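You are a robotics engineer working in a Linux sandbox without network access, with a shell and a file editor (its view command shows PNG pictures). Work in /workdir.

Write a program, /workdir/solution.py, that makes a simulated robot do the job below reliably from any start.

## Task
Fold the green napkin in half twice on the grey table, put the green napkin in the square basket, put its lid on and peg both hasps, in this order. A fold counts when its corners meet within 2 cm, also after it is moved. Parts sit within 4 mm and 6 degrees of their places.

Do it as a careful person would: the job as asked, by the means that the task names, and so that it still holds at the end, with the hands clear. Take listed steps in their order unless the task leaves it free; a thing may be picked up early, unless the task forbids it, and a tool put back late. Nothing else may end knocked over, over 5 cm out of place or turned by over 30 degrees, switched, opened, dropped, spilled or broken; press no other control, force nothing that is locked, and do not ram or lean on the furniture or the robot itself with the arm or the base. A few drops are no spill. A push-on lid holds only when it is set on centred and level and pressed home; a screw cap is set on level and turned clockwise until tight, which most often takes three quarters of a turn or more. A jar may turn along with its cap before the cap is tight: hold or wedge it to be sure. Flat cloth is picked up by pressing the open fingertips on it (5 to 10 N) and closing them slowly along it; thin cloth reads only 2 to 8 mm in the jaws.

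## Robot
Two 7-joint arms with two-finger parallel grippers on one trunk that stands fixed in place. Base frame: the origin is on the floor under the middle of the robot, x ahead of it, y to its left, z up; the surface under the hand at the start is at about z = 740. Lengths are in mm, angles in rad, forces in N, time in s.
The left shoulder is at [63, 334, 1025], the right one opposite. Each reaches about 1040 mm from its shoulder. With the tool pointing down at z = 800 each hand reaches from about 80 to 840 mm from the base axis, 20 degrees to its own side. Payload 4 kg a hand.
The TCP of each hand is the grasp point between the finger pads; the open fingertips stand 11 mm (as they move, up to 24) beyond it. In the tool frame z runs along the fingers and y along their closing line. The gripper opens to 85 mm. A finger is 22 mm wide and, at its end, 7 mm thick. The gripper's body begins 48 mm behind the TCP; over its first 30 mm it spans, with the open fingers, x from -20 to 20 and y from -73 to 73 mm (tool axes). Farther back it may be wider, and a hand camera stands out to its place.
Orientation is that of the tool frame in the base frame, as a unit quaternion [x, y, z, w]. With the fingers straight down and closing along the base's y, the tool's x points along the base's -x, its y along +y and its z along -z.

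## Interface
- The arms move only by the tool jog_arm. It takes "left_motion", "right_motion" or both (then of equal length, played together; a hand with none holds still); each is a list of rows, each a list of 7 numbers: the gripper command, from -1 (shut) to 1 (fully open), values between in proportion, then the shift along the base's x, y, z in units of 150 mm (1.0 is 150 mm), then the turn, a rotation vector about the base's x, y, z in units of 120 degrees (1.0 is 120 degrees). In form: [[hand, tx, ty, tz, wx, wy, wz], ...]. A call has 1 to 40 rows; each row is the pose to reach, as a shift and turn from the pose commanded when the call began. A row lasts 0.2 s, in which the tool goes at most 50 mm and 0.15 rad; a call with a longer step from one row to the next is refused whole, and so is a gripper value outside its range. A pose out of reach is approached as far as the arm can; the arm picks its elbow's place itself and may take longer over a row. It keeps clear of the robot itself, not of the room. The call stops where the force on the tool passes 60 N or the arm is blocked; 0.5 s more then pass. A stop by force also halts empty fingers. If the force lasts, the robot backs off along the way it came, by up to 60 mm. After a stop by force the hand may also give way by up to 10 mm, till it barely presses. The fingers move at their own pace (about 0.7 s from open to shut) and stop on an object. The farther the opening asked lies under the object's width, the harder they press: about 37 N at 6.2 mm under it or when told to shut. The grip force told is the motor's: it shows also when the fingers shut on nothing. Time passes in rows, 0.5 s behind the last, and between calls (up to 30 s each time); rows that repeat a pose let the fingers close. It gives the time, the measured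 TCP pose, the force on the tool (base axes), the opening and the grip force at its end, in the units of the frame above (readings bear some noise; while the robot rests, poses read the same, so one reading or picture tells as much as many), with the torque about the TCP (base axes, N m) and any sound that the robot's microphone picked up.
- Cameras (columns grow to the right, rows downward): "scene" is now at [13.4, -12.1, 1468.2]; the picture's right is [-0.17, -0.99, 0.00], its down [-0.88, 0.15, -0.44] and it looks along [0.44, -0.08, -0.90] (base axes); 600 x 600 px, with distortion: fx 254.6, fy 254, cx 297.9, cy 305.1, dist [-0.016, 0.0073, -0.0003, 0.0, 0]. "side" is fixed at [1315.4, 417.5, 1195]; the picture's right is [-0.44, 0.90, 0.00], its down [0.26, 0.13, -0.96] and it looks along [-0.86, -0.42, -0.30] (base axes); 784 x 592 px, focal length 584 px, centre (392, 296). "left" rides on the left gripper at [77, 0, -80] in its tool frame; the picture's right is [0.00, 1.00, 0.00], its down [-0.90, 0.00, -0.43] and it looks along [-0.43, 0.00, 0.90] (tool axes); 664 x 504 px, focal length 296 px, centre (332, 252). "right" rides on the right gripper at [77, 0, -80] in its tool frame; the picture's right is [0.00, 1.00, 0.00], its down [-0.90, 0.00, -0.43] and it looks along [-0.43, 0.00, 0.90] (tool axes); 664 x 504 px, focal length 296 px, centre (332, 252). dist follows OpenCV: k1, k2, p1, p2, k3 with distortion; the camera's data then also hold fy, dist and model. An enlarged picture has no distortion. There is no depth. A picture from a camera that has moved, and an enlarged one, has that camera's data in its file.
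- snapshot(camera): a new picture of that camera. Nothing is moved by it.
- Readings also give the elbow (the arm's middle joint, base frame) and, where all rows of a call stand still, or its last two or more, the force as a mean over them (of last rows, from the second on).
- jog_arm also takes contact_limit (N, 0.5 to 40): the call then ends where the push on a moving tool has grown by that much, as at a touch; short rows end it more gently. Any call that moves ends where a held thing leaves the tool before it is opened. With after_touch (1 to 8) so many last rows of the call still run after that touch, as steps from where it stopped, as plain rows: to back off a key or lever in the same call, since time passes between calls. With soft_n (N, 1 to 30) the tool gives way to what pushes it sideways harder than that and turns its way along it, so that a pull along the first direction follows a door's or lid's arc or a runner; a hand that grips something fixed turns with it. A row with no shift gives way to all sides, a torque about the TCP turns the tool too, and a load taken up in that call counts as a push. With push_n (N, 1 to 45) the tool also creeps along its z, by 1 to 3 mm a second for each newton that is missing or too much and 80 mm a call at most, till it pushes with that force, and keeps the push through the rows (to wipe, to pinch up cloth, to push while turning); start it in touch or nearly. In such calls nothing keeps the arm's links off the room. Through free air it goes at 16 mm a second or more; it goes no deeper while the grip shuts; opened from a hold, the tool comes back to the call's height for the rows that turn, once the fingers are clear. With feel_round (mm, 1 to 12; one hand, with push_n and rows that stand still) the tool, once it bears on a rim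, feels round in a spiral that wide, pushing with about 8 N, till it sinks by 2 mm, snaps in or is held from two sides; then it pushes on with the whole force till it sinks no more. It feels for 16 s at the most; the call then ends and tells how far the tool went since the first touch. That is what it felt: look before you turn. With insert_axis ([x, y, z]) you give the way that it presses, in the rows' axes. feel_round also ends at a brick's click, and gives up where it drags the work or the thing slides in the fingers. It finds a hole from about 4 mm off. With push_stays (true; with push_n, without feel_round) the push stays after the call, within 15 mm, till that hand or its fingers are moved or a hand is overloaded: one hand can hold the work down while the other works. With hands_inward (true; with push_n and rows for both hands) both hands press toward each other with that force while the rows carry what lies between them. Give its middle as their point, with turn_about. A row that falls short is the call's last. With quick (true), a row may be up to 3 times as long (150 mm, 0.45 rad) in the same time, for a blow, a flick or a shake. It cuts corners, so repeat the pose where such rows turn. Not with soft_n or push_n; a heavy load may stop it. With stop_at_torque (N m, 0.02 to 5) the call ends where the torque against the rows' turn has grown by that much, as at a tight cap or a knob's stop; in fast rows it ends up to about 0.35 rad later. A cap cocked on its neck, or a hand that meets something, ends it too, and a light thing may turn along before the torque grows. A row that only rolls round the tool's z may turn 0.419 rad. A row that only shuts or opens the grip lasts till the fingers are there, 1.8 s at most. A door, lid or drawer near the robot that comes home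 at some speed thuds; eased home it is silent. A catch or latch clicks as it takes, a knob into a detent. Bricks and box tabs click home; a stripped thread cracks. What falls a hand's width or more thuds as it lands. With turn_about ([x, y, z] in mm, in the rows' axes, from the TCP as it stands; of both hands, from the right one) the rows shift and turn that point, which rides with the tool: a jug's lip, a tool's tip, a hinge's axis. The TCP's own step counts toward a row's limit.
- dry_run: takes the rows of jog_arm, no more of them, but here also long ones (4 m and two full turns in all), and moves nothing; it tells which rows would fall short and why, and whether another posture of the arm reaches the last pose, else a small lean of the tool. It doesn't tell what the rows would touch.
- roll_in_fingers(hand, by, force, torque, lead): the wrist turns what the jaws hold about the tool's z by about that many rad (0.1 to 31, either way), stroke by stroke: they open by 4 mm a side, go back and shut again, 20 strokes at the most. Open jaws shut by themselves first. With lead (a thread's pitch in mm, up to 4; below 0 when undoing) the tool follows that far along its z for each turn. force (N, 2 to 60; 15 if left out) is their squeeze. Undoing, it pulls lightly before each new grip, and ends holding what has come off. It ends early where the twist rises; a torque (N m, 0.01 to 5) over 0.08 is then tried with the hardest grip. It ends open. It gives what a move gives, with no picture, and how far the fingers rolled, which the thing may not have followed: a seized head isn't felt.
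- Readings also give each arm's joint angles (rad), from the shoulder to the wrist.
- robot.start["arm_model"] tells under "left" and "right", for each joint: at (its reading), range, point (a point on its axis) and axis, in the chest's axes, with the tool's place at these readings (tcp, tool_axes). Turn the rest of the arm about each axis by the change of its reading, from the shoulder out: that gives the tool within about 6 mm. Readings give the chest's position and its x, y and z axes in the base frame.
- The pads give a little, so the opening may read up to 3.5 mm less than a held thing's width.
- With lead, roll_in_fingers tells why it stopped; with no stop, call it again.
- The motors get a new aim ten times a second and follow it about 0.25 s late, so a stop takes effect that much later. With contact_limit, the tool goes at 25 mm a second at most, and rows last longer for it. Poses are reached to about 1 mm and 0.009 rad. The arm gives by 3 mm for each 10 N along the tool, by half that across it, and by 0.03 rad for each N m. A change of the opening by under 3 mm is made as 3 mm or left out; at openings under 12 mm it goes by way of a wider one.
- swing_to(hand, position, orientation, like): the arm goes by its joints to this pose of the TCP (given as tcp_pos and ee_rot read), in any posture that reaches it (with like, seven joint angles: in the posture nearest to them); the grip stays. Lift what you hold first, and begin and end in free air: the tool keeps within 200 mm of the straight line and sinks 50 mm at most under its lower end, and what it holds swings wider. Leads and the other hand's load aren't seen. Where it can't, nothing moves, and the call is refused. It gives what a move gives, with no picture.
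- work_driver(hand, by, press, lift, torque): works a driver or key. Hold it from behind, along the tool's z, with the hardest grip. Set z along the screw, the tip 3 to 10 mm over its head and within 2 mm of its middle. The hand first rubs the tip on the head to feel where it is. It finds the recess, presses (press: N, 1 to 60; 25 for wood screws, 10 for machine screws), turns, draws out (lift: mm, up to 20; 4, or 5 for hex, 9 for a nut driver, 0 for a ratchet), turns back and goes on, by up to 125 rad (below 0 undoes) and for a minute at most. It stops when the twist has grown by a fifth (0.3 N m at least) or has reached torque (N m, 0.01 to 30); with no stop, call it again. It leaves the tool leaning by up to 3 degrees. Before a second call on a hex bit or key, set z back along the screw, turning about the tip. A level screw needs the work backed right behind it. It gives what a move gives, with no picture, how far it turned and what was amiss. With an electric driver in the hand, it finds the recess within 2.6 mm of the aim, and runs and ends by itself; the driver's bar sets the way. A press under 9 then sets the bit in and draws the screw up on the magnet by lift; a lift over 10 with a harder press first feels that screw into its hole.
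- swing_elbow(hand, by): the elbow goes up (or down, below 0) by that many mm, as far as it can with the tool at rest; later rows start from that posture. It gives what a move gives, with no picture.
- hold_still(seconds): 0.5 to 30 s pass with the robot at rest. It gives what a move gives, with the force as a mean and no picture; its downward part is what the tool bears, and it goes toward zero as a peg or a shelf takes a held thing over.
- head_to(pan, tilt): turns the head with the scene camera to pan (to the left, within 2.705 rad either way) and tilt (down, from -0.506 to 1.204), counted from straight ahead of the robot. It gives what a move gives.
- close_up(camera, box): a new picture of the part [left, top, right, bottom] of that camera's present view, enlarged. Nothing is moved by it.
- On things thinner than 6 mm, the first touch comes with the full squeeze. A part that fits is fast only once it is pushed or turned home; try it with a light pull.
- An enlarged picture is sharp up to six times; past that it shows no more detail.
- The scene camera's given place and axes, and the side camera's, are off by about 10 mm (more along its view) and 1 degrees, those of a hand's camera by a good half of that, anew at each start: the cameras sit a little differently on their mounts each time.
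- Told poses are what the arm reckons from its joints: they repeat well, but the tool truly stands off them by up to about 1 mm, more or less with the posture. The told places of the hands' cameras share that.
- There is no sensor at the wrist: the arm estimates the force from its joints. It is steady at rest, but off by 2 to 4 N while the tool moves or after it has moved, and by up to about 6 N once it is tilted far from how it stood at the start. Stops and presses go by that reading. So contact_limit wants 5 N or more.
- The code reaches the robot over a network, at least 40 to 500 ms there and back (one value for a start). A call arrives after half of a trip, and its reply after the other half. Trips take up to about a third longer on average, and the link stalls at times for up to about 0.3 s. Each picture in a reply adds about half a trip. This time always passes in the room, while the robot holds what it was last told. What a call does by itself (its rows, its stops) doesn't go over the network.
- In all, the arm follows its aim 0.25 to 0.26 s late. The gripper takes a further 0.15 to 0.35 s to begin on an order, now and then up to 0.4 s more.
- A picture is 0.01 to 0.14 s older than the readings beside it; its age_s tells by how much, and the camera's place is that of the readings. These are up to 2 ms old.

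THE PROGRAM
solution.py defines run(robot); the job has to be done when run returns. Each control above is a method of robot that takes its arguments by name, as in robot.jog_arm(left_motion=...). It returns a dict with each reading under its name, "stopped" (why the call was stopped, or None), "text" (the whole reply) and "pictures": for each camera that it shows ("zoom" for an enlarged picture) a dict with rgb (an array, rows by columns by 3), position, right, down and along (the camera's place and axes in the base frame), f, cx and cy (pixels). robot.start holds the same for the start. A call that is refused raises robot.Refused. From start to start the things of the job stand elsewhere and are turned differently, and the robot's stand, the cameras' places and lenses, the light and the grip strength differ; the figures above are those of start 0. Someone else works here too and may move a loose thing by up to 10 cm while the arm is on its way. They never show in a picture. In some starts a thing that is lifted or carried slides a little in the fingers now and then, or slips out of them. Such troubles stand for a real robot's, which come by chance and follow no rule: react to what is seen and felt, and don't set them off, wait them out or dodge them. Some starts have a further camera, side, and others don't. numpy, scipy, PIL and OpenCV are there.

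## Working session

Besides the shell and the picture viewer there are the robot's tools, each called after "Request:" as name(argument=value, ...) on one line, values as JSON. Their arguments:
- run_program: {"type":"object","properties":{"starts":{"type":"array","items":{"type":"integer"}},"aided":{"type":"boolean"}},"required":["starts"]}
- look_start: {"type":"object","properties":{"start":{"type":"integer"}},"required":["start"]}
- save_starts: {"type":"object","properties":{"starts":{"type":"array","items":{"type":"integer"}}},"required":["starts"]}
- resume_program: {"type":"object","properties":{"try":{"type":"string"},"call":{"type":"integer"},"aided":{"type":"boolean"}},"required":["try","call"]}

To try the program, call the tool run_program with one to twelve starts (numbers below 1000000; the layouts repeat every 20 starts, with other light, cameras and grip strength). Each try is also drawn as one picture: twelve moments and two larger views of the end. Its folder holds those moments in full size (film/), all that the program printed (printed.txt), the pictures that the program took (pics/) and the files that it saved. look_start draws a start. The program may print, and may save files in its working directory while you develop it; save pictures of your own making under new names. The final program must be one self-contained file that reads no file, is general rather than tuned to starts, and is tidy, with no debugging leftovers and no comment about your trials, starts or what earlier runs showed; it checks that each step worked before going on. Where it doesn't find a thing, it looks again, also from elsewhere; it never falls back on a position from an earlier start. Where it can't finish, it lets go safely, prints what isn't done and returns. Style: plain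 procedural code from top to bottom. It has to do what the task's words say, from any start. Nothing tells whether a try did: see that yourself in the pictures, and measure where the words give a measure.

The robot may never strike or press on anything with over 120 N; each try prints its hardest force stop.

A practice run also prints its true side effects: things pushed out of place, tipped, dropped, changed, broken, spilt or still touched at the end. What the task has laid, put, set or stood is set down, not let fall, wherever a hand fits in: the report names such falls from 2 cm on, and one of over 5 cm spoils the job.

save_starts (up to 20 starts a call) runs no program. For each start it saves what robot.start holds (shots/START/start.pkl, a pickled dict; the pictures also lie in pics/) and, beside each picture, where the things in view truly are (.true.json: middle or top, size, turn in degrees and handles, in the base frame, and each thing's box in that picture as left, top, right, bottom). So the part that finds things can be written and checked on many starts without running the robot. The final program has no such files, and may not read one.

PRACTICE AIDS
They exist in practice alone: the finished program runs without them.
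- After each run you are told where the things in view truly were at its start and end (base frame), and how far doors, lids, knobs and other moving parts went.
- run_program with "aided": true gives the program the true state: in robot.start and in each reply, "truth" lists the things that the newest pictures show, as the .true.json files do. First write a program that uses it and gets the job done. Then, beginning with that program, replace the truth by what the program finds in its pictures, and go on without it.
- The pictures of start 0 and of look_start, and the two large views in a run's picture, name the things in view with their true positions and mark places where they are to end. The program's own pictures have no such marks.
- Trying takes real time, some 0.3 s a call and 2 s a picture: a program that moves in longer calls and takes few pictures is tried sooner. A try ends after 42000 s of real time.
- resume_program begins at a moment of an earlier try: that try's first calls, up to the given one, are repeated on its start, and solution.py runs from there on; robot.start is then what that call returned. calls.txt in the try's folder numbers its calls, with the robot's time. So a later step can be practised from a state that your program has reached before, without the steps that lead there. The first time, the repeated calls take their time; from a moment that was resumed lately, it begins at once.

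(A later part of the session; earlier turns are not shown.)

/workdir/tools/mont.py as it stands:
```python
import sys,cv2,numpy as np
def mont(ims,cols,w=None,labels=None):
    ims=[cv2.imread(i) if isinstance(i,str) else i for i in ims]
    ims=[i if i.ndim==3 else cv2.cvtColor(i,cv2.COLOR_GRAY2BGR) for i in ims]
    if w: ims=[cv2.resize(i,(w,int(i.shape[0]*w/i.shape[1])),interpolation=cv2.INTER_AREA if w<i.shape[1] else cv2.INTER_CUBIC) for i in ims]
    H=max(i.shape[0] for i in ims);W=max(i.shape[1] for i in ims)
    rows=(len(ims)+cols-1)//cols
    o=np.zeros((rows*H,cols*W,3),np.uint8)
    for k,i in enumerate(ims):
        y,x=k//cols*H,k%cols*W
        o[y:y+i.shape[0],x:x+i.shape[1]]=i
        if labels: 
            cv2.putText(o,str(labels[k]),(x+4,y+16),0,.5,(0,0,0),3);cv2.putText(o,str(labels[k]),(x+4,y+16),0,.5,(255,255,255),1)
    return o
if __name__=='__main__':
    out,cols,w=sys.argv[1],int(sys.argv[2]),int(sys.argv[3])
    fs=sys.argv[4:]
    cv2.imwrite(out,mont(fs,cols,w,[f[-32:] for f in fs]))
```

Request:
run_program(starts=[0], aided=true)

```text
start 0: the program ran to its end; ended at 4 s after 10 calls; force stops 0; side effects: none; picture: runs/002_start0/film.png
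truly, at the start (base frame, mm): green napkin middle [549.0, -29.0, 759.0], its own corners [[519.0, -17.0, 741.0], [460.0, -105.0, 741.0], [591.0, -159.0, 741.0], [664.0, 84.0, 741.0]], 33% lying open; grey table top [635.0, -140.0, 740.0], turned -90.0 degrees; square basket top [550.0, -334.0, 745.0], turned -77.0 degrees; plaited basket middle [550.0, -334.0, 770.0], turned -77.0 degrees; plaited lid middle [472.0, 316.0, 759.0], turned -21.0 degrees; basket peg middle [317.0, -258.0, 760.0], turned -106.0 degrees; basket peg middle [328.0, -425.0, 760.0], turned -88.0 degrees; folded blue t-shirt middle [481.0, -605.0, 771.0], turned -89.0 degrees; folded blue t-shirt middle [480.0, -613.0, 750.0], turned -91.0 degrees
truly, at the end (base frame, mm): green napkin middle [549.0, -29.0, 759.0], its own corners [[519.0, -17.0, 741.0], [460.0, -105.0, 741.0], [591.0, -159.0, 741.0], [664.0, 84.0, 741.0]], 33% lying open; grey table top [635.0, -140.0, 740.0], turned -90.0 degrees; square basket top [550.0, -334.0, 745.0], turned -77.0 degrees; plaited basket middle [550.0, -334.0, 770.0], turned -77.0 degrees; plaited lid middle [472.0, 316.0, 759.0], turned -21.0 degrees; basket peg middle [317.0, -258.0, 760.0], turned -106.0 degrees; basket peg middle [328.0, -425.0, 760.0], turned -88.0 degrees; folded blue t-shirt middle [481.0, -605.0, 771.0], turned -89.0 degrees; folded blue t-shirt middle [480.0, -613.0, 750.0], turned -91.0 degrees
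op_z': [740.0, 778.0]}, {'name': 'basket peg', 'centre': [317.0, -258.0, 760.0], 'size': [23.0, 23.0, 40.0], 'yaw': -106.0, 'tilt': 0, 'foot_top_z': [740.0, 780.0]}, {'name': 'basket peg', 'centre': [328.0, -425.0, 760.0], 'size': [23.0, 23.0, 40.0], 'yaw': -88.0, 'tilt': 0, 'foot_top_z': [740.0, 780.0]}, {'name': 'folded blue t-shirt', 'centre': [481.0, -605.0, 771.0], 'size': [189.0, 229.0, 21.0], 'yaw': -89.0, 'tilt': 0, 'foot_top_z': [761.0, 782.0]}, {'name': 'folded blue t-shirt', 'centre': [480.0, -613.0, 750.0], 'size': [189.0, 229.0, 21.0], 'yaw': -91.0, 'tilt': 0, 'foot_top_z': [738.0, 762.0]}]
{'position': array([ 335.9, -354.1, 1159.2]), 'right': array([ 6.e-04,  1.e+00, -8.e-04]), 'down': array([ 9.021e-01, -2.000e-04,  4.316e-01]), 'along': array([ 0.4316, -0.001 , -0.9021]), 'f': 1354.9, 'cx': 364.1, 'cy': 513.2, 'age_s': 0.021, 'rgb': (504, 664, 3)}
{'position': array([1315.4,  417.5, 1195. ]), 'right': array([-0.4419,  0.8971,  0.    ]), 'down': array([ 0.2647,  0.1304, -0.9555]), 'along': array([-0.8571, -0.4222, -0.2951]), 'f': 1907.4, 'cx': -222.1, 'cy': -109.1, 'age_s': 0.042, 'rgb': (592, 784, 3)}
{'position': array([  13.4,  -12.1, 1468.2]), 'right': array([-0.1711, -0.9852,  0.    ]), 'down': array([-0.8839,  0.1535, -0.4418]), 'along': array([ 0.4353, -0.0756, -0.8971]), 'f': 506.0, 'cx': 356.1, 'cy': 360.2, 'age_s': 0.031, 'rgb': (600, 600, 3)}
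{'position': array([1315.4,  417.5, 1195. ]), 'right': array([-0.4419,  0.8971,  0.    ]), 'down': array([ 0.2647,  0.1304, -0.9555]), 'along': array([-0.8571, -0.4222, -0.2951]), 'f': 5722.2, 'cx': 1097.6, 'cy': 60.8, 'age_s': 0.039, 'rgb': (592, 784, 3)}
every row is in reach
t: 3.6
left_tcp_pos: [525.2, -18.7, 984.1]
left_ee_rot: [0.001, 1.0, 0.0, 0.0]
left_contact_force: [-0.8, -2.6, -0.1]
left_mean force: [-0.83, -2.56, -0.03]
left_wrist_torque: [0.32, 0.1, 0.0]
left_gripper_width: 85.1
left_grasp_force: 0.0
left_joint angles: [0.595, 0.705, -0.098, 1.035, 0.063, 1.403, 2.463]
left_elbow: [288.9, 181.9, 1345.0]
right_tcp_pos: [412.6, -354.5, 1079.3]
right_ee_rot: [0.001, 1.0, 0.0, 0.001]
right_contact_force: [-0.1, -0.1, -1.3]
right_mean force: [-0.11, -0.13, -1.32]
right_wrist_torque: [0.0, -0.1, 0.06]
right_gripper_width: 85.1
right_grasp_force: 0.0
right_joint angles: [1.995, -0.661, 1.314, 1.669, 0.641, 1.648, 2.454]
right_elbow: [173.0, -557.0, 1361.1]
chest position: [0.0, 0.1, 1024.7]
chest axes: [[1.0, 0.0, 0.0], [0.0, 1.0, 0.0], [0.0, 0.0, 1.0]]
head pan, tilt: [-0.173, 1.114]
```

```bash
cd /workdir; ls -R runs/002_start0; cat runs/002_start0/calls.txt; cut -c1-400 runs/002_start0/printed.txt | grep -v -E '^(left|right|chest|head)' | head -30; python3 tools/mont.py v/a.png 3 664 runs/002_start0/pics/*zoom*.png
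```

```text
runs/002_start0:
calls.txt
film
film.png
pics
printed.txt
solution.py

runs/002_start0/film:
00_0s.png
01_0s.png
02_0s.png
03_0s.png
04_0s.png
05_0s.png
06_4s.png
07_4s.png
08_4s.png
09_4s.png
10_4s.png
11_4s.png

runs/002_start0/pics:
000_left.json
000_left.png
000_right.json
000_right.png
000_scene.json
000_scene.png
000_side.json
000_side.png
002_left.json
002_left.png
003_zoom.json
003_zoom.png
004_zoom.json
004_zoom.png
005_zoom.json
005_zoom.png
006_zoom.json
006_zoom.png
007_zoom.json
007_zoom.png
008_zoom.json
008_zoom.png
1 1.7 s jog_arm
2 1.8 s snapshot
3 1.9 s close_up
4 2.0 s close_up
5 2.1 s close_up
6 2.2 s close_up
7 2.3 s close_up
8 2.4 s close_up
9 2.5 s dry_run
10 3.6 s hold_still
['stopped', 'text', 't', 'left_tcp_pos', 'left_ee_rot', 'left_contact_force', 'left_wrist_torque', 'left_gripper_width', 'left_grasp_force', 'left_joint angles', 'left_elbow', 'right_tcp_pos', 'right_ee_rot', 'right_contact_force', 'right_wrist_torque', 'right_gripper_width', 'right_grasp_force', 'right_joint angles', 'right_elbow', 'chest position', 'chest axes', 'head pan, tilt', 'truth', 'pictu
['Refused', '__class__', '__delattr__', '__dict__', '__dir__', '__doc__', '__eq__', '__firstlineno__', '__format__', '__ge__', '__getattr__', '__getattribute__', '__getstate__', '__gt__', '__hash__', '__init__', '__init_subclass__', '__le__', '__lt__', '__module__', '__ne__', '__new__', '__reduce__', '__reduce_ex__', '__repr__', '__setattr__', '__sizeof__', '__static_attributes__', '__str__', '__s
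4.930539131164551 t: 1.7
1.239084243774414 taken ['left']
1.3103148937225342 1.94 times; it has an f, cx and cy of its own ['zoom']
{'position': array([ 448.5,  -17.3, 1064.2]), 'right': array([-4.0e-04,  1.0e+00, -1.1e-03]), 'down': array([9.029e-01, 7.000e-04, 4.298e-01]), 'along': array([ 4.298e-01, -8.000e-04, -9.029e-01]), 'f': 573.2, 'cx': 335.9, 'cy': 449.7, 'age_s': 0.038, 'rgb': (504, 664, 3)}
[{'name': 'green napkin', 'centre': [549.0, -29.0, 759.0], 'corners': [[681.0, 85.0, 741.0], [661.0, 101.0, 741.0], [452.0, -64.0, 754.0], [576.0, -165.0, 741.0]], 'top_z': 807.0, 'own_corners': [[519.0, -17.0, 741.0], [460.0, -105.0, 741.0], [591.0, -159.0, 741.0], [664.0, 84.0, 741.0]], 'lies_open': 0.33}, {'name': 'grey table', 'top': [635.0, -140.0, 740.0], 'size': [1340.0, 690.0], 'yaw': -90.
{'position': array([ 335.9, -354.1, 1159.2]), 'right': array([ 6.e-04,  1.e+00, -8.e-04]), 'down': array([ 9.021e-01, -2.000e-04,  4.316e-01]), 'along': array([ 0.4316, -0.001 , -0.9021]), 'f': 1354.9, 'cx': 364.1, 'cy': 513.2, 'age_s': 0.021, 'rgb': (504, 664, 3)}
{'position': array([1315.4,  417.5, 1195. ]), 'right': array([-0.4419,  0.8971,  0.    ]), 'down': array([ 0.2647,  0.1304, -0.9555]), 'along': array([-0.8571, -0.4222, -0.2951]), 'f': 1907.4, 'cx': -222.1, 'cy': -109.1, 'age_s': 0.042, 'rgb': (592, 784, 3)}
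{'position': array([  13.4,  -12.1, 1468.2]), 'right': array([-0.1711, -0.9852,  0.    ]), 'down': array([-0.8839,  0.1535, -0.4418]), 'along': array([ 0.4353, -0.0756, -0.8971]), 'f': 506.0, 'cx': 356.1, 'cy': 360.2, 'age_s': 0.031, 'rgb': (600, 600, 3)}
{'position': array([1315.4,  417.5, 1195. ]), 'right': array([-0.4419,  0.8971,  0.    ]), 'down': array([ 0.2647,  0.1304, -0.9555]), 'along': array([-0.8571, -0.4222, -0.2951]), 'f': 5722.2, 'cx': 1097.6, 'cy': 60.8, 'age_s': 0.039, 'rgb': (592, 784, 3)}
every row is in reach
t: 3.6
```

View /workdir/v/a.png

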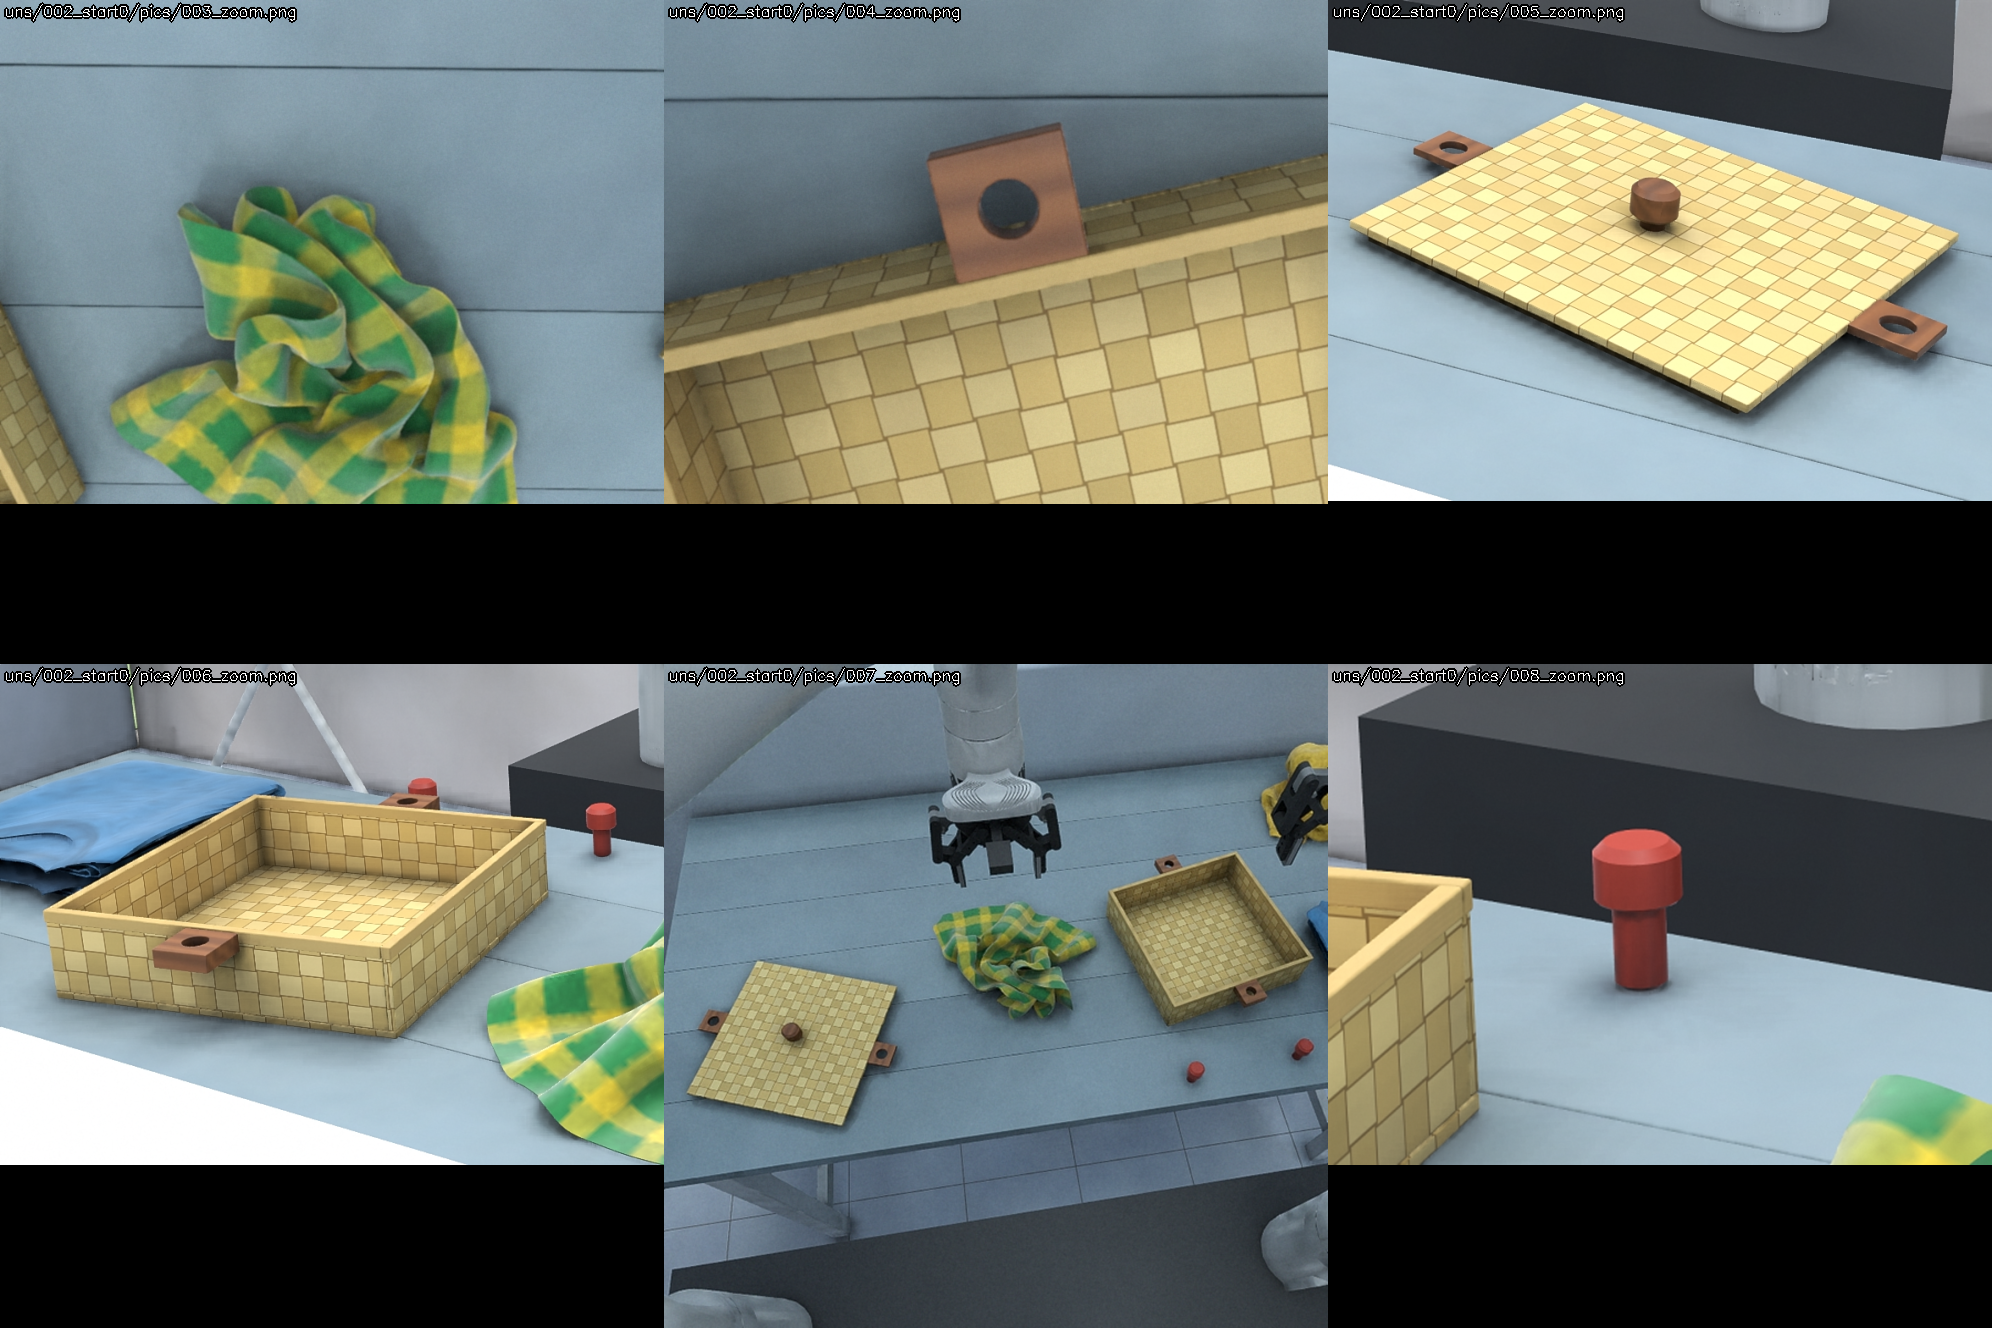

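```bash
cd /workdir; which gcc cc g++ clang tcc; python3 -c "import numba" ; python3 -c "import torch"; python3 -c "import matplotlib"; python3 -c "import sklearn"; python3 - <<'E'
import pickle,numpy as np
for s in range(20):
    d=pickle.load(open(f'shots/{s}/start.pkl','rb'))
    p=d['pictures']['scene']
    print(s,d['left_tcp_pos'],d['left_joint angles'],d['right_tcp_pos'],d['right_joint angles'],d['head pan, tilt'],p['position'],p['f'],p['rgb'].shape[:2],d['pictures']['left']['f'],d['pictures']['right']['f'],d['pictures']['left']['rgb'].shape[:2],'dist' in d['pictures']['left'], len(d['pictures']))
E
```

```text
0 [375.7, 18.2, 1059.4] [0.7, 0.328, -0.108, 1.419, 0.035, 1.396, 2.334] [412.6, -354.5, 1079.2] [1.995, -0.661, 1.314, 1.669, 0.641, 1.648, 2.454] [-0.173, 1.114] [  13.4  -12.1 1468.2] 254.6 (600, 600) 295.7 295.7 (504, 664) False 4
1 [440.9, 131.5, 1071.4] [0.033, 0.353, -0.648, 1.421, 0.213, 1.438, 2.464] [478.3, -258.6, 995.7] [-0.586, 0.63, -1.257, 1.609, 0.611, 1.354, 2.389] [-0.122, 1.1] [  13.5   -8.5 1472.5] 250.3 (600, 600) 295.7 295.7 (504, 664) False 4
2 [375.8, 0.5, 1042.4] [0.723, 0.367, -0.119, 1.417, 0.044, 1.36, 2.3] [469.9, -560.6, 1018.6] [-0.155, 0.435, 0.552, 1.443, -0.229, 1.328, -2.421] [-0.304, 1.199] [   2.6  -18.4 1465.9] 261.8 (600, 600) 295.7 295.7 (504, 664) False 4
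3 [535.0, 97.1, 1003.3] [0.18, 0.611, -0.511, 1.223, 0.291, 1.377, 2.473] [497.5, -381.8, 1020.6] [0.503, 0.431, 0.93, 1.552, -0.351, 1.335, -2.676] [-0.105, 0.923] [  26.8   -8.7 1486.1] 285.8 (600, 600) 295.7 295.7 (504, 664) False 4
4 [454.0, 74.6, 1024.0] [0.29, 0.443, -0.44, 1.407, 0.19, 1.333, 2.403] [518.6, -429.7, 1044.4] [0.41, 0.524, 1.051, 1.398, -0.45, 1.473, -2.519] [-0.049, 1.148] [   9.8   -3.2 1469.2] 268.3 (600, 600) 295.7 295.7 (504, 664) False 4
5 [375.8, 10.0, 992.0] [0.737, 0.384, -0.075, 1.557, 0.03, 1.203, 2.325] [508.3, -530.5, 1034.0] [0.016, 0.504, 0.735, 1.335, -0.333, 1.424, -2.436] [-0.227, 0.883] [  27.9  -19.4 1489.5] 314.7 (600, 600) 295.7 295.7 (504, 664) False 4
6 [373.6, 41.2, 1059.2] [0.428, 0.318, -0.436, 1.468, 0.133, 1.388, 2.274] [480.3, -517.8, 1078.5] [0.115, 0.428, 0.86, 1.335, -0.321, 1.518, -2.428] [-0.19, 1.037] [  17.7  -14.3 1477.1] 255.9 (600, 600) 295.7 295.7 (504, 664) False 4
7 [376.4, -10.2, 1035.1] [0.553, 0.419, -0.407, 1.4, 0.166, 1.356, 2.178] [491.9, -569.3, 1017.0] [-0.161, 0.494, 0.569, 1.361, -0.265, 1.361, -2.41] [-0.279, 0.983] [  20.   -21.8 1481.2] 313.9 (600, 600) 295.7 295.7 (504, 664) False 4
8 [375.3, 21.3, 1009.4] [0.457, 0.389, -0.456, 1.538, 0.178, 1.257, 2.203] [460.6, -472.9, 1083.7] [0.312, 0.353, 0.958, 1.438, -0.286, 1.499, -2.499] [-0.197, 1.038] [  17.5  -14.6 1477. ] 250.3 (600, 600) 295.7 295.7 (504, 664) False 4
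9 [540.6, 48.2, 1092.5] [0.408, 0.641, -0.293, 0.829, 0.176, 1.693, 2.519] [419.7, -345.3, 1086.7] [2.035, -0.648, 1.34, 1.63, 0.63, 1.66, 2.456] [-0.122, 0.984] [  22.4   -9.6 1481.1] 260.8 (600, 600) 295.7 295.7 (504, 664) False 4
10 [454.9, 66.8, 1073.3] [0.384, 0.417, -0.325, 1.264, 0.129, 1.48, 2.449] [500.1, -373.1, 1010.5] [0.604, 0.499, 1.096, 1.571, -0.452, 1.351, -2.599] [-0.244, 1.131] [   9.4  -16.4 1470.4] 242.4 (600, 600) 295.7 295.7 (504, 664) False 4
11 [519.8, 158.8, 1024.4] [-0.002, 0.524, -0.606, 1.325, 0.297, 1.382, 2.546] [472.1, -269.5, 1027.3] [-0.632, 0.572, -1.272, 1.564, 0.552, 1.415, 2.461] [-0.154, 1.143] [   9.6  -10.1 1469.6] 295.1 (600, 600) 295.7 295.7 (504, 664) False 4
12 [525.2, 142.2, 1032.6] [0.035, 0.545, -0.611, 1.264, 0.305, 1.421, 2.52] [496.3, -222.8, 1001.0] [-0.436, 0.634, -1.162, 1.518, 0.586, 1.375, 2.367] [-0.07, 0.97] [  23.8   -5.6 1482.2] 281.2 (600, 600) 295.7 295.7 (504, 664) False 4
13 [375.4, 27.8, 1035.1] [0.7, 0.323, -0.086, 1.504, 0.03, 1.314, 2.354] [471.5, -344.3, 1054.1] [-0.852, 0.595, -1.393, 1.515, 0.588, 1.515, 2.599] [-0.126, 1.075] [  15.4   -9.  1474.2] 254.9 (600, 600) 295.7 295.7 (504, 664) False 4
14 [375.8, 27.2, 1016.8] [0.714, 0.335, -0.066, 1.546, 0.023, 1.258, 2.358] [469.2, -370.4, 1079.3] [0.665, 0.346, 1.091, 1.499, -0.307, 1.48, -2.712] [-0.202, 1.138] [   9.4  -13.4 1469.9] 274.8 (600, 600) 295.7 295.7 (504, 664) False 4
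15 [375.9, 17.7, 1005.3] [0.728, 0.36, -0.07, 1.55, 0.026, 1.232, 2.34] [434.3, -327.1, 1078.1] [2.117, -0.623, 1.433, 1.616, 0.618, 1.613, 2.457] [-0.145, 1.061] [  16.2  -10.6 1475.3] 235.5 (600, 600) 295.7 295.7 (504, 664) False 4
16 [501.5, 209.0, 1035.4] [-0.136, 0.438, -0.62, 1.419, 0.255, 1.365, 2.651] [489.8, -235.8, 993.4] [-0.426, 0.553, -1.021, 1.567, 0.487, 1.293, 2.477] [-0.012, 1.148] [ 1.0200e+01 -8.0000e-01  1.4685e+03] 248.5 (600, 600) 295.7 295.7 (504, 664) False 4
17 [435.9, 145.6, 1094.4] [0.0, 0.316, -0.644, 1.389, 0.188, 1.497, 2.508] [462.4, -286.1, 1013.7] [-0.735, 0.726, -1.522, 1.632, 0.73, 1.492, 2.302] [-0.073, 1.197] [   5.5   -4.5 1466.1] 247.4 (600, 600) 295.7 295.7 (504, 664) False 4
18 [436.4, 145.3, 1093.6] [0.056, 0.304, -0.559, 1.391, 0.159, 1.492, 2.538] [486.4, -242.6, 1025.1] [-0.501, 0.565, -1.155, 1.51, 0.518, 1.403, 2.459] [-0.04, 1.086] [  15.1   -2.8 1473.5] 270.4 (600, 600) 295.7 295.7 (504, 664) False 4
19 [542.9, -27.0, 1059.9] [0.422, 0.833, -0.723, 0.677, 0.522, 1.747, 2.285] [407.0, -476.9, 1099.3] [0.138, 0.164, 0.656, 1.536, -0.099, 1.477, -2.62] [-0.086, 0.93] [  26.5   -7.1 1485.5] 300.9 (600, 600) 295.7 295.7 (504, 664) False 4which: no gcc in (/usr/local/sbin:/usr/local/bin:/usr/sbin:/usr/bin:/sbin:/bin)
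which: no cc in (/usr/local/sbin:/usr/local/bin:/usr/sbin:/usr/bin:/sbin:/bin)
which: no g++ in (/usr/local/sbin:/usr/local/bin:/usr/sbin:/usr/bin:/sbin:/bin)
which: no clang in (/usr/local/sbin:/usr/local/bin:/usr/sbin:/usr/bin:/sbin:/bin)
which: no tcc in (/usr/local/sbin:/usr/local/bin:/usr/sbin:/usr/bin:/sbin:/bin)
Traceback (most recent call last):
  File "<string>", line 1, in <module>
    import numba
ModuleNotFoundError: No module named 'numba'
Traceback (most recent call last):
  File "<string>", line 1, in <module>
    import torch
ModuleNotFoundError: No module named 'torch'
Traceback (most recent call last):
  File "<string>", line 1, in <module>
    import matplotlib
ModuleNotFoundError: No module named 'matplotlib'
Traceback (most recent call last):
  File "<string>", line 1, in <module>
    import sklearn
ModuleNotFoundError: No module named 'sklearn'
```

```bash
cd /workdir; mkdir -p src; cat > src/lib0.py <<'E'
import time
import cv2
import numpy as np
from scipy.spatial.transform import Rotation, Slerp

HANDS = ("left", "right")
TABLE_Z = 740.0
UP = np.array([0.0, 0.0, 1.0])
now = {}
grip = {"left": 85.0, "right": 85.0}

def note(reply):
    now.update({k: v for k, v in reply.items() if k != "pictures"})
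    return reply

def where(hand):
    return np.array(now[hand + "_tcp_pos"], float)

def facing(hand):
    return Rotation.from_quat(now[hand + "_ee_rot"])

def down(yaw):
    return Rotation.from_euler("z", yaw) * Rotation.from_euler("y", np.pi)

def play(robot, tracks, **options):
    """tracks: hand -> list of (position, rotation, opening), one for each row."""
    count = len(next(iter(tracks.values())))
    for first in range(0, count, 40):
        motions = {}
        for hand, track in tracks.items():
            origin, back = where(hand), facing(hand).inv()
            motions[hand + "_motion"] = [
                [float(np.clip(width / 42.5 - 1, -1, 1)), *((pos - origin) / 150).tolist(),
                 *((rot * back).as_rotvec() / np.radians(120)).tolist()]
                for pos, rot, width in track[first:first + 40]]
            grip[hand] = track[first:first + 40][-1][2]
        reply = note(robot.jog_arm(**motions, **options))
        if reply["stopped"]:
            print('stopped', reply['stopped'])
            break
    return reply

def move(robot, speed=230.0, spin=0.7, **goals):
    """goals: hand=[(pos, rot or None, width or None), ...]"""
    options = {k: goals.pop(k) for k in list(goals) if k not in HANDS}
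    state = {h: (where(h), facing(h), grip[h]) for h in goals}
    tracks = {h: [] for h in goals}
    for leg in range(len(next(iter(goals.values())))):
        ends = {}
        rows = 1
        for h in goals:
            g = list(goals[h][leg]) + [None, None]
            ends[h] = tuple(state[h][i] if g[i] is None else g[i] for i in range(3))
            rows = max(rows, np.linalg.norm(ends[h][0] - state[h][0]) / (0.2 * speed),
                       (ends[h][1] * state[h][1].inv()).magnitude() / (0.2 * spin))
        rows = int(np.ceil(rows))
        for h in goals:
            (p0, r0, w0), (p1, r1, w1) = state[h], ends[h]
            turn = (r1 * r0.inv()).as_rotvec()
            for i in range(1, rows + 1):
                s = i / rows
                tracks[h].append((p0 + s * (np.asarray(p1, float) - p0), Rotation.from_rotvec(s * turn) * r0, w1))
            state[h] = (np.asarray(p1, float), r1, w1)
    return play(robot, tracks, **options)

def P(*a): return np.array(a, float)
def tr(reply=None, name='green napkin'):
    for t in (reply or now).get('truth', []):
        if t['name'] == name: return t
def rep(tag):
    print(tag, 't=%.1f' % now['t'], 'wall=%.0f' % (time.time() - T0), ' | '.join('%s %s F%s w%.1f g%.0f q7 %.2f' % (h[0], now[h+'_tcp_pos'], now[h+'_contact_force'], now[h+'_gripper_width'], now[h+'_grasp_force'], now[h+'_joint angles'][6]) for h in HANDS), flush=True)
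T0 = time.time()
def snap(robot, cam, box=None):
    r = note(robot.close_up(camera=cam, box=box) if box else robot.snapshot(camera=cam))
    t = tr(r)
    if t: print('   truth', t['own_corners'], t['lies_open'], t['top_z'])
    return r['pictures']['zoom' if box else cam]
E
cat > src/exp1.py <<'E'
def run(robot):
    note(robot.start)
    oc = np.array(tr()['own_corners']); c = np.array(tr()['centre'])
    print(oc)
    a = {'left': oc[3], 'right': oc[2]}
    for h, sg in (('left', 1), ('right', -1)):
        r = note(robot.swing_to(hand=h, position=[450, sg*300, 1000], orientation=down(np.pi).as_quat().tolist(), like=[0, 0.4*1, 0, 1.5, 0, 1.25, 0]))
        rep('swing'); print(now[h+'_joint angles'])
    snap(robot, 'scene')
    g = {}; ro = {}
    for h in HANDS:
        d = c - a[h]; d[2] = 0; d /= np.linalg.norm(d)
        g[h] = a[h] + 22 * d; g[h][2] = 740
        ro[h] = down(np.arctan2(-d[1], -d[0]) + np.pi)
    move(robot, **{h: [(g[h] + 90 * UP, ro[h], 30), (g[h] + 32 * UP, None, 30)] for h in HANDS}); rep('above')
    for h in HANDS:
        snap(robot, h)
        r = move(robot, **{h: [(g[h] + 18 * UP,)]}, contact_limit=5); rep('touch')
        p, q = where(h), facing(h)
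        r = play(robot, {h: [(p, q, w) for w in (30, 30, 25, 20, 15, 10, 5, 0, 0, 0)]}, push_n=7); rep('pinch')
        snap(robot, h)
    move(robot, **{h: [(g[h] + 100 * UP,)] for h in HANDS}); rep('lift')
    snap(robot, 'left'); snap(robot, 'side', [200, 250, 560, 500])
    y = c[1]
    move(robot, left=[(P(600, y + 130, 1200), down(np.pi))], right=[(P(600, y - 130, 1200), down(np.pi))]); rep('up')
    snap(robot, 'side'); snap(robot, 'scene')
    for s in (145, 155, 165, 175):
        move(robot, left=[(P(600, y + s, 1200),)], right=[(P(600, y - s, 1200),)]); rep('spread %d' % s)
        snap(robot, 'side')
        if abs(now['left_contact_force'][1] - now['right_contact_force'][1]) > 14: break
E
cat src/lib0.py src/exp1.py > solution.py
```

```text
(no output)
```

Request:
run_program(starts=[0,3,9], aided=true)

```text
start 0: the program ran to its end; ended at 43 s after 26 calls; force stops 0; side effects: picnic napkin is still touched; picture: runs/003_start0/film.png
truly, at the start (base frame, mm): green napkin middle [549.0, -29.0, 759.0], its own corners [[519.0, -17.0, 741.0], [460.0, -105.0, 741.0], [591.0, -159.0, 741.0], [664.0, 84.0, 741.0]], 33% lying open; grey table top [635.0, -140.0, 740.0], turned -90.0 degrees; square basket top [550.0, -334.0, 745.0], turned -77.0 degrees; plaited basket middle [550.0, -334.0, 770.0], turned -77.0 degrees; plaited lid middle [472.0, 316.0, 759.0], turned -21.0 degrees; basket peg middle [317.0, -258.0, 760.0], turned -106.0 degrees; basket peg middle [328.0, -425.0, 760.0], turned -88.0 degrees; folded blue t-shirt middle [481.0, -605.0, 771.0], turned -89.0 degrees; folded blue t-shirt middle [480.0, -613.0, 750.0], turned -91.0 degrees
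truly, at the end (base frame, mm): green napkin middle [567.0, -181.0, 988.0], its own corners [[564.0, -148.0, 774.0], [521.0, -231.0, 908.0], [624.0, -181.0, 1158.0], [554.0, -255.0, 898.0]], 9% lying open; grey table top [635.0, -140.0, 740.0], turned -90.0 degrees; square basket top [550.0, -334.0, 745.0], turned -77.0 degrees; plaited basket middle [550.0, -334.0, 770.0], turned -77.0 degrees; plaited lid middle [472.0, 316.0, 759.0], turned -21.0 degrees; basket peg middle [317.0, -258.0, 760.0], turned -106.0 degrees; basket peg middle [328.0, -425.0, 760.0], turned -88.0 degrees
 [460.0, -105.0, 741.0], [588.0, -162.0, 741.0], [670.0, 96.0, 741.0]] 0.32 807.0
stopped stopped in row 1 (right hand): the force on the tool changed by as much as was asked; the commanded pose now lies on the row's line, as far along as the tool got
touch t=25.3 wall=87 l [649.3, 68.1, 765.2] F[-0.8, -4.3, 2.4] w0.0 g29 q7 -1.20 | r [585.0, -137.0, 765.4] F[-0.2, -0.4, 0.7] w29.9 g0 q7 -1.55
pinch t=33.1 wall=211 l [649.4, 68.1, 765.3] F[-0.9, -4.3, 1.7] w0.0 g30 q7 -1.20 | r [585.4, -137.3, 765.8] F[-0.9, -1.1, 7.4] w2.1 g10 q7 -1.54
   truth [[519.0, -17.0, 741.0], [460.0, -104.0, 741.0], [604.0, -154.0, 740.0], [683.0, 97.0, 741.0]] 0.33 807.0
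lift t=34.3 wall=227 l [648.6, 68.8, 840.4] F[-1.5, -2.3, -0.8] w0.0 g30 q7 -1.20 | r [583.4, -139.4, 835.3] F[-0.6, 0.7, -1.2] w2.1 g9 q7 -1.55
   truth [[519.0, -17.0, 741.0], [460.0, -104.0, 741.0], [601.0, -157.0, 801.0], [694.0, 90.0, 741.0]] 0.33 832.0
   truth [[519.0, -17.0, 741.0], [460.0, -104.0, 741.0], [601.0, -157.0, 801.0], [694.0, 90.0, 741.0]] 0.33 832.0
up t=37.8 wall=272 l [606.6, 96.3, 1141.2] F[0.3, -3.3, 0.2] w0.0 g29 q7 -0.54 | r [598.6, -155.9, 1161.7] F[-0.4, -0.2, -1.1] w2.1 g10 q7 -0.46
   truth [[564.0, -98.0, 746.0], [529.0, -205.0, 879.0], [624.0, -148.0, 1126.0], [554.0, -215.0, 866.0]] 0.1 1155.0
   truth [[558.0, -108.0, 746.0], [524.0, -198.0, 878.0], [624.0, -148.0, 1127.0], [557.0, -219.0, 867.0]] 0.09 1155.0
spread 145 t=39.6 wall=296 l [604.2, 100.2, 1149.8] F[-0.1, -3.1, -0.2] w0.0 g30 q7 -0.54 | r [597.2, -160.8, 1172.0] F[0.4, -1.2, -1.6] w2.1 g10 q7 -0.43
   truth [[559.0, -96.0, 757.0], [524.0, -202.0, 888.0], [623.0, -153.0, 1137.0], [553.0, -217.0, 876.0]] 0.1 1165.0
spread 155 t=40.7 wall=311 l [601.7, 105.4, 1156.6] F[-0.1, -2.1, 1.1] w0.0 g30 q7 -0.53 | r [597.8, -174.9, 1186.7] F[-0.1, 0.7, -0.3] w2.1 g10 q7 -0.39
   truth [[563.0, -126.0, 769.0], [520.0, -214.0, 901.0], [625.0, -167.0, 1152.0], [555.0, -240.0, 892.0]] 0.09 1178.0
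spread 165 t=41.6 wall=324 l [600.7, 110.6, 1162.7] F[-0.4, -5.0, 0.6] w0.0 g30 q7 -0.52 | r [597.8, -174.8, 1186.5] F[0.1, 0.9, -0.4] w2.1 g10 q7 -0.39
   truth [[563.0, -119.0, 769.0], [520.0, -210.0, 901.0], [624.0, -166.0, 1152.0], [555.0, -238.0, 891.0]] 0.09 1178.0
spread 175 t=42.7 wall=337 l [599.1, 117.7, 1168.7] F[0.1, -3.5, 0.0] w0.0 g29 q7 -0.51 | r [597.8, -189.7, 1192.2] F[-0.8, 0.4, -1.5] w2.1 g10 q7 -0.39
   truth [[562.0, -148.0, 774.0], [521.0, -233.0, 908.0], [624.0, -181.0, 1158.0], [553.0, -257.0, 898.0]] 0.09 1184.0

start 3: the program ran to its end; ended at 41 s after 22 calls; force stops 0; side effects: picnic napkin is still touched; picture: runs/003_start3/film.png
truly, at the start (base frame, mm): green napkin middle [521.0, 63.0, 760.0], its own corners [[479.0, 77.0, 741.0], [425.0, 8.0, 741.0], [584.0, -25.0, 741.0], [581.0, 173.0, 741.0]], 32% lying open; grey table top [585.0, -90.0, 740.0], turned -90.0 degrees; square basket top [500.0, -276.0, 745.0], turned -84.0 degrees; plaited basket middle [500.0, -276.0, 770.0], turned -84.0 degrees; plaited lid middle [429.0, 355.0, 759.0], turned -77.0 degrees; basket peg middle [278.0, -239.0, 760.0], turned -99.0 degrees; basket peg middle [301.0, -356.0, 760.0], turned -96.0 degrees; folded blue t-shirt middle [431.0, -555.0, 771.0], turned -89.0 degrees; folded blue t-shirt middle [430.0, -563.0, 750.0], turned -91.0 degrees; small yellow t-shirt middle [793.0, -581.0, 772.0], its own corners (two of the hem, then the upper outer ends) [[714.0, -585.0, 741.0], [786.0, -577.0, 741.0], [842.0, -679.0, 741.0], [738.0, -504.0, 741.0]], the middle of its top edge [877.0, -603.0, 745.0], 20% lying open
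truly, at the end (base frame, mm): green napkin middle [578.0, 84.0, 1024.0], its own corners [[617.0, 215.0, 915.0], [580.0, -3.0, 807.0], [650.0, -79.0, 1067.0], [584.0, 191.0, 1096.0]], 16% lying open; grey table top [585.0, -90.0, 740.0], turned -90.0 degrees; square basket top [500.0, -276.0, 745.0], turned -84.0 degrees; plaited basket middle [500.0, -276.0, 770.0], turned -84.0 degrees; plaited lid middle [429.0, 355.0, 759.0], turned -77.0 degrees; basket peg middle [278.0, -239.0, 760.0], turned -99.0 degrees; basket peg middle [301.0, -356.0, 760.0], turned -96.0 degrees
n row 1 (left hand): the force on the tool changed by as much as was asked; the commanded pose now lies on the row's line, as far along as the tool got
touch t=20.4 wall=48 l [570.6, 153.5, 765.1] F[-1.0, 0.0, -1.6] w30.3 g1 q7 -1.36 | r [571.2, -6.8, 772.0] F[0.0, 0.3, -1.5] w30.0 g0 q7 -1.43
pinch t=25.1 wall=86 l [572.2, 153.1, 765.3] F[-0.4, 0.3, 7.1] w1.5 g36 q7 -1.36 | r [571.1, -6.8, 772.0] F[0.1, 0.3, -1.7] w30.0 g0 q7 -1.43
   truth [[479.0, 77.0, 741.0], [425.0, 8.0, 741.0], [587.0, -27.0, 741.0], [594.0, 183.0, 742.0]] 0.32 798.0
   truth [[479.0, 77.0, 741.0], [425.0, 8.0, 741.0], [587.0, -27.0, 741.0], [594.0, 183.0, 742.0]] 0.32 798.0
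stopped stopped in row 1 (right hand): the force on the tool changed by as much as was asked; the commanded pose now lies on the row's line, as far along as the tool got
touch t=26.6 wall=106 l [572.1, 153.2, 765.5] F[-0.2, -0.2, -1.3] w1.5 g36 q7 -1.36 | r [571.5, -6.7, 764.6] F[0.3, -0.1, -1.0] w30.0 g0 q7 -1.43
pinch t=34.8 wall=228 l [572.0, 153.1, 765.6] F[-0.1, -0.4, -1.6] w1.5 g35 q7 -1.36 | r [572.0, -5.7, 765.1] F[-0.7, 1.1, 6.6] w1.9 g6 q7 -1.43
   truth [[479.0, 77.0, 741.0], [425.0, 8.0, 741.0], [597.0, -21.0, 741.0], [596.0, 183.0, 741.0]] 0.3 797.0
lift t=36.0 wall=243 l [570.8, 153.6, 840.0] F[0.8, -1.1, -1.3] w1.5 g36 q7 -1.36 | r [570.0, -8.7, 833.7] F[0.5, 2.0, -1.0] w1.9 g6 q7 -1.44
   truth [[479.0, 77.0, 741.0], [425.0, 8.0, 741.0], [591.0, -79.0, 767.0], [549.0, 163.0, 755.0]] 0.25 829.0
   truth [[479.0, 77.0, 741.0], [425.0, 8.0, 741.0], [589.0, -61.0, 752.0], [551.0, 161.0, 754.0]] 0.25 829.0
up t=38.8 wall=280 l [597.0, 188.1, 1160.1] F[-1.7, -2.7, -1.3] w1.5 g36 q7 -0.41 | r [593.8, -56.6, 1133.1] F[-0.8, 2.7, -1.4] w1.9 g6 q7 -0.64
   truth [[614.0, 182.0, 891.0], [599.0, -23.0, 794.0], [668.0, -75.0, 1076.0], [593.0, 185.0, 1071.0]] 0.15 1149.0
   truth [[615.0, 183.0, 892.0], [598.0, -25.0, 794.0], [665.0, -78.0, 1071.0], [593.0, 185.0, 1071.0]] 0.15 1149.0
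spread 145 t=39.7 wall=294 l [598.2, 195.7, 1179.1] F[-0.7, -6.5, -3.0] w1.5 g36 q7 -0.39 | r [592.8, -55.5, 1136.8] F[-0.7, 5.7, -0.2] w2.2 g8 q7 -0.64
   truth [[619.0, 204.0, 911.0], [581.0, -5.0, 801.0], [661.0, -89.0, 1076.0], [585.0, 186.0, 1092.0]] 0.15 1168.0
spread 155 t=40.6 wall=305 l [597.0, 200.6, 1182.7] F[0.3, -7.9, -3.6] w1.5 g36 q7 -0.36 | r [592.2, -57.2, 1141.9] F[-0.1, 7.7, 0.2] w3.7 g12 q7 -0.64
   truth [[616.0, 213.0, 915.0], [576.0, -3.0, 807.0], [651.0, -79.0, 1068.0], [584.0, 191.0, 1096.0]] 0.16 1171.0

start 9: the program ran to its end; ended at 45 s after 26 calls; force stops 0; side effects: picnic napkin is still touched; picture: runs/003_start9/film.png
truly, at the start (base frame, mm): green napkin middle [568.0, 9.0, 759.0], its own corners [[525.0, 31.0, 741.0], [459.0, -59.0, 749.0], [600.0, -146.0, 741.0], [663.0, 107.0, 741.0]], 34% lying open; grey table top [635.0, -90.0, 740.0], turned -90.0 degrees; square basket top [577.0, -287.0, 745.0], turned -87.0 degrees; plaited basket middle [577.0, -287.0, 770.0], turned -87.0 degrees; plaited lid middle [487.0, 410.0, 759.0], turned -106.0 degrees; basket peg middle [343.0, -225.0, 760.0], turned -59.0 degrees; basket peg middle [358.0, -392.0, 760.0], turned -69.0 degrees; folded blue t-shirt middle [481.0, -555.0, 771.0], turned -89.0 degrees; folded blue t-shirt middle [480.0, -563.0, 750.0], turned -91.0 degrees
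truly, at the end (base frame, mm): green napkin middle [573.0, -130.0, 918.0], its own corners [[549.0, -76.0, 741.0], [660.0, -187.0, 853.0], [614.0, -146.0, 1166.0], [575.0, -131.0, 832.0]], 13% lying open; grey table top [635.0, -90.0, 740.0], turned -90.0 degrees; square basket top [577.0, -287.0, 745.0], turned -87.0 degrees; plaited basket middle [577.0, -287.0, 770.0], turned -87.0 degrees; plaited lid middle [487.0, 410.0, 759.0], turned -106.0 degrees; basket peg middle [343.0, -225.0, 760.0], turned -59.0 degrees; basket peg middle [358.0, -392.0, 760.0], turned -69.0 degrees
25.0, 31.0, 741.0], [459.0, -59.0, 749.0], [598.0, -148.0, 742.0], [668.0, 107.0, 741.0]] 0.35 802.0
stopped stopped in row 1 (right hand): the force on the tool changed by as much as was asked; the commanded pose now lies on the row's line, as far along as the tool got
touch t=29.2 wall=122 l [647.9, 91.7, 765.3] F[0.6, -0.3, 2.9] w0.0 g21 q7 -1.18 | r [596.1, -124.5, 765.2] F[0.4, -0.6, 2.4] w29.5 g0 q7 -1.64
pinch t=32.3 wall=165 l [647.9, 91.7, 765.4] F[0.8, -0.4, 2.2] w0.0 g21 q7 -1.18 | r [596.7, -124.4, 765.5] F[-0.4, 0.6, 8.1] w1.4 g26 q7 -1.64
   truth [[525.0, 31.0, 741.0], [459.0, -59.0, 749.0], [601.0, -145.0, 752.0], [668.0, 106.0, 741.0]] 0.35 803.0
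lift t=33.9 wall=189 l [647.8, 91.1, 839.7] F[0.8, 0.1, 0.8] w0.0 g21 q7 -1.18 | r [594.7, -125.2, 836.6] F[0.1, 0.8, 1.5] w1.4 g26 q7 -1.65
   truth [[525.0, 31.0, 741.0], [459.0, -60.0, 749.0], [599.0, -146.0, 823.0], [669.0, 107.0, 741.0]] 0.35 823.0
   truth [[525.0, 31.0, 741.0], [459.0, -60.0, 749.0], [599.0, -146.0, 823.0], [669.0, 107.0, 741.0]] 0.35 823.0
up t=38.0 wall=240 l [604.6, 133.4, 1156.8] F[1.6, -0.8, 1.0] w0.0 g21 q7 -0.43 | r [597.9, -121.7, 1157.1] F[1.4, 1.0, -0.2] w1.4 g26 q7 -0.54
   truth [[546.0, -18.0, 741.0], [638.0, -187.0, 831.0], [616.0, -125.0, 1145.0], [579.0, -111.0, 812.0]] 0.15 1145.0
   truth [[546.0, -18.0, 741.0], [658.0, -165.0, 832.0], [616.0, -125.0, 1145.0], [575.0, -112.0, 812.0]] 0.15 1145.0
spread 145 t=39.8 wall=256 l [603.2, 136.6, 1161.5] F[1.8, -1.8, 0.8] w0.0 g21 q7 -0.44 | r [597.9, -124.0, 1161.3] F[0.9, 0.6, -1.6] w1.4 g26 q7 -0.54
   truth [[546.0, -19.0, 741.0], [662.0, -167.0, 836.0], [616.0, -127.0, 1149.0], [577.0, -116.0, 816.0]] 0.15 1149.0
spread 155 t=41.8 wall=274 l [601.1, 143.7, 1169.6] F[1.5, -0.5, 0.0] w0.0 g20 q7 -0.43 | r [596.8, -126.5, 1166.3] F[-0.3, 0.0, -0.1] w1.4 g26 q7 -0.53
   truth [[549.0, -29.0, 741.0], [659.0, -168.0, 840.0], [615.0, -130.0, 1154.0], [572.0, -118.0, 821.0]] 0.15 1154.0
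spread 165 t=43.2 wall=286 l [599.3, 152.3, 1175.7] F[0.2, 0.1, 1.8] w0.0 g21 q7 -0.41 | r [596.2, -135.0, 1172.4] F[1.9, -1.1, 0.5] w1.4 g26 q7 -0.51
   truth [[549.0, -54.0, 741.0], [660.0, -181.0, 848.0], [614.0, -138.0, 1161.0], [575.0, -123.0, 827.0]] 0.14 1161.0
spread 175 t=44.7 wall=299 l [599.0, 168.4, 1187.2] F[0.8, -1.1, 0.8] w0.0 g21 q7 -0.37 | r [595.9, -143.0, 1178.3] F[1.7, -0.2, -0.1] w1.4 g26 q7 -0.50
   truth [[549.0, -76.0, 741.0], [657.0, -193.0, 853.0], [614.0, -146.0, 1166.0], [575.0, -132.0, 832.0]] 0.13 1166.0
```

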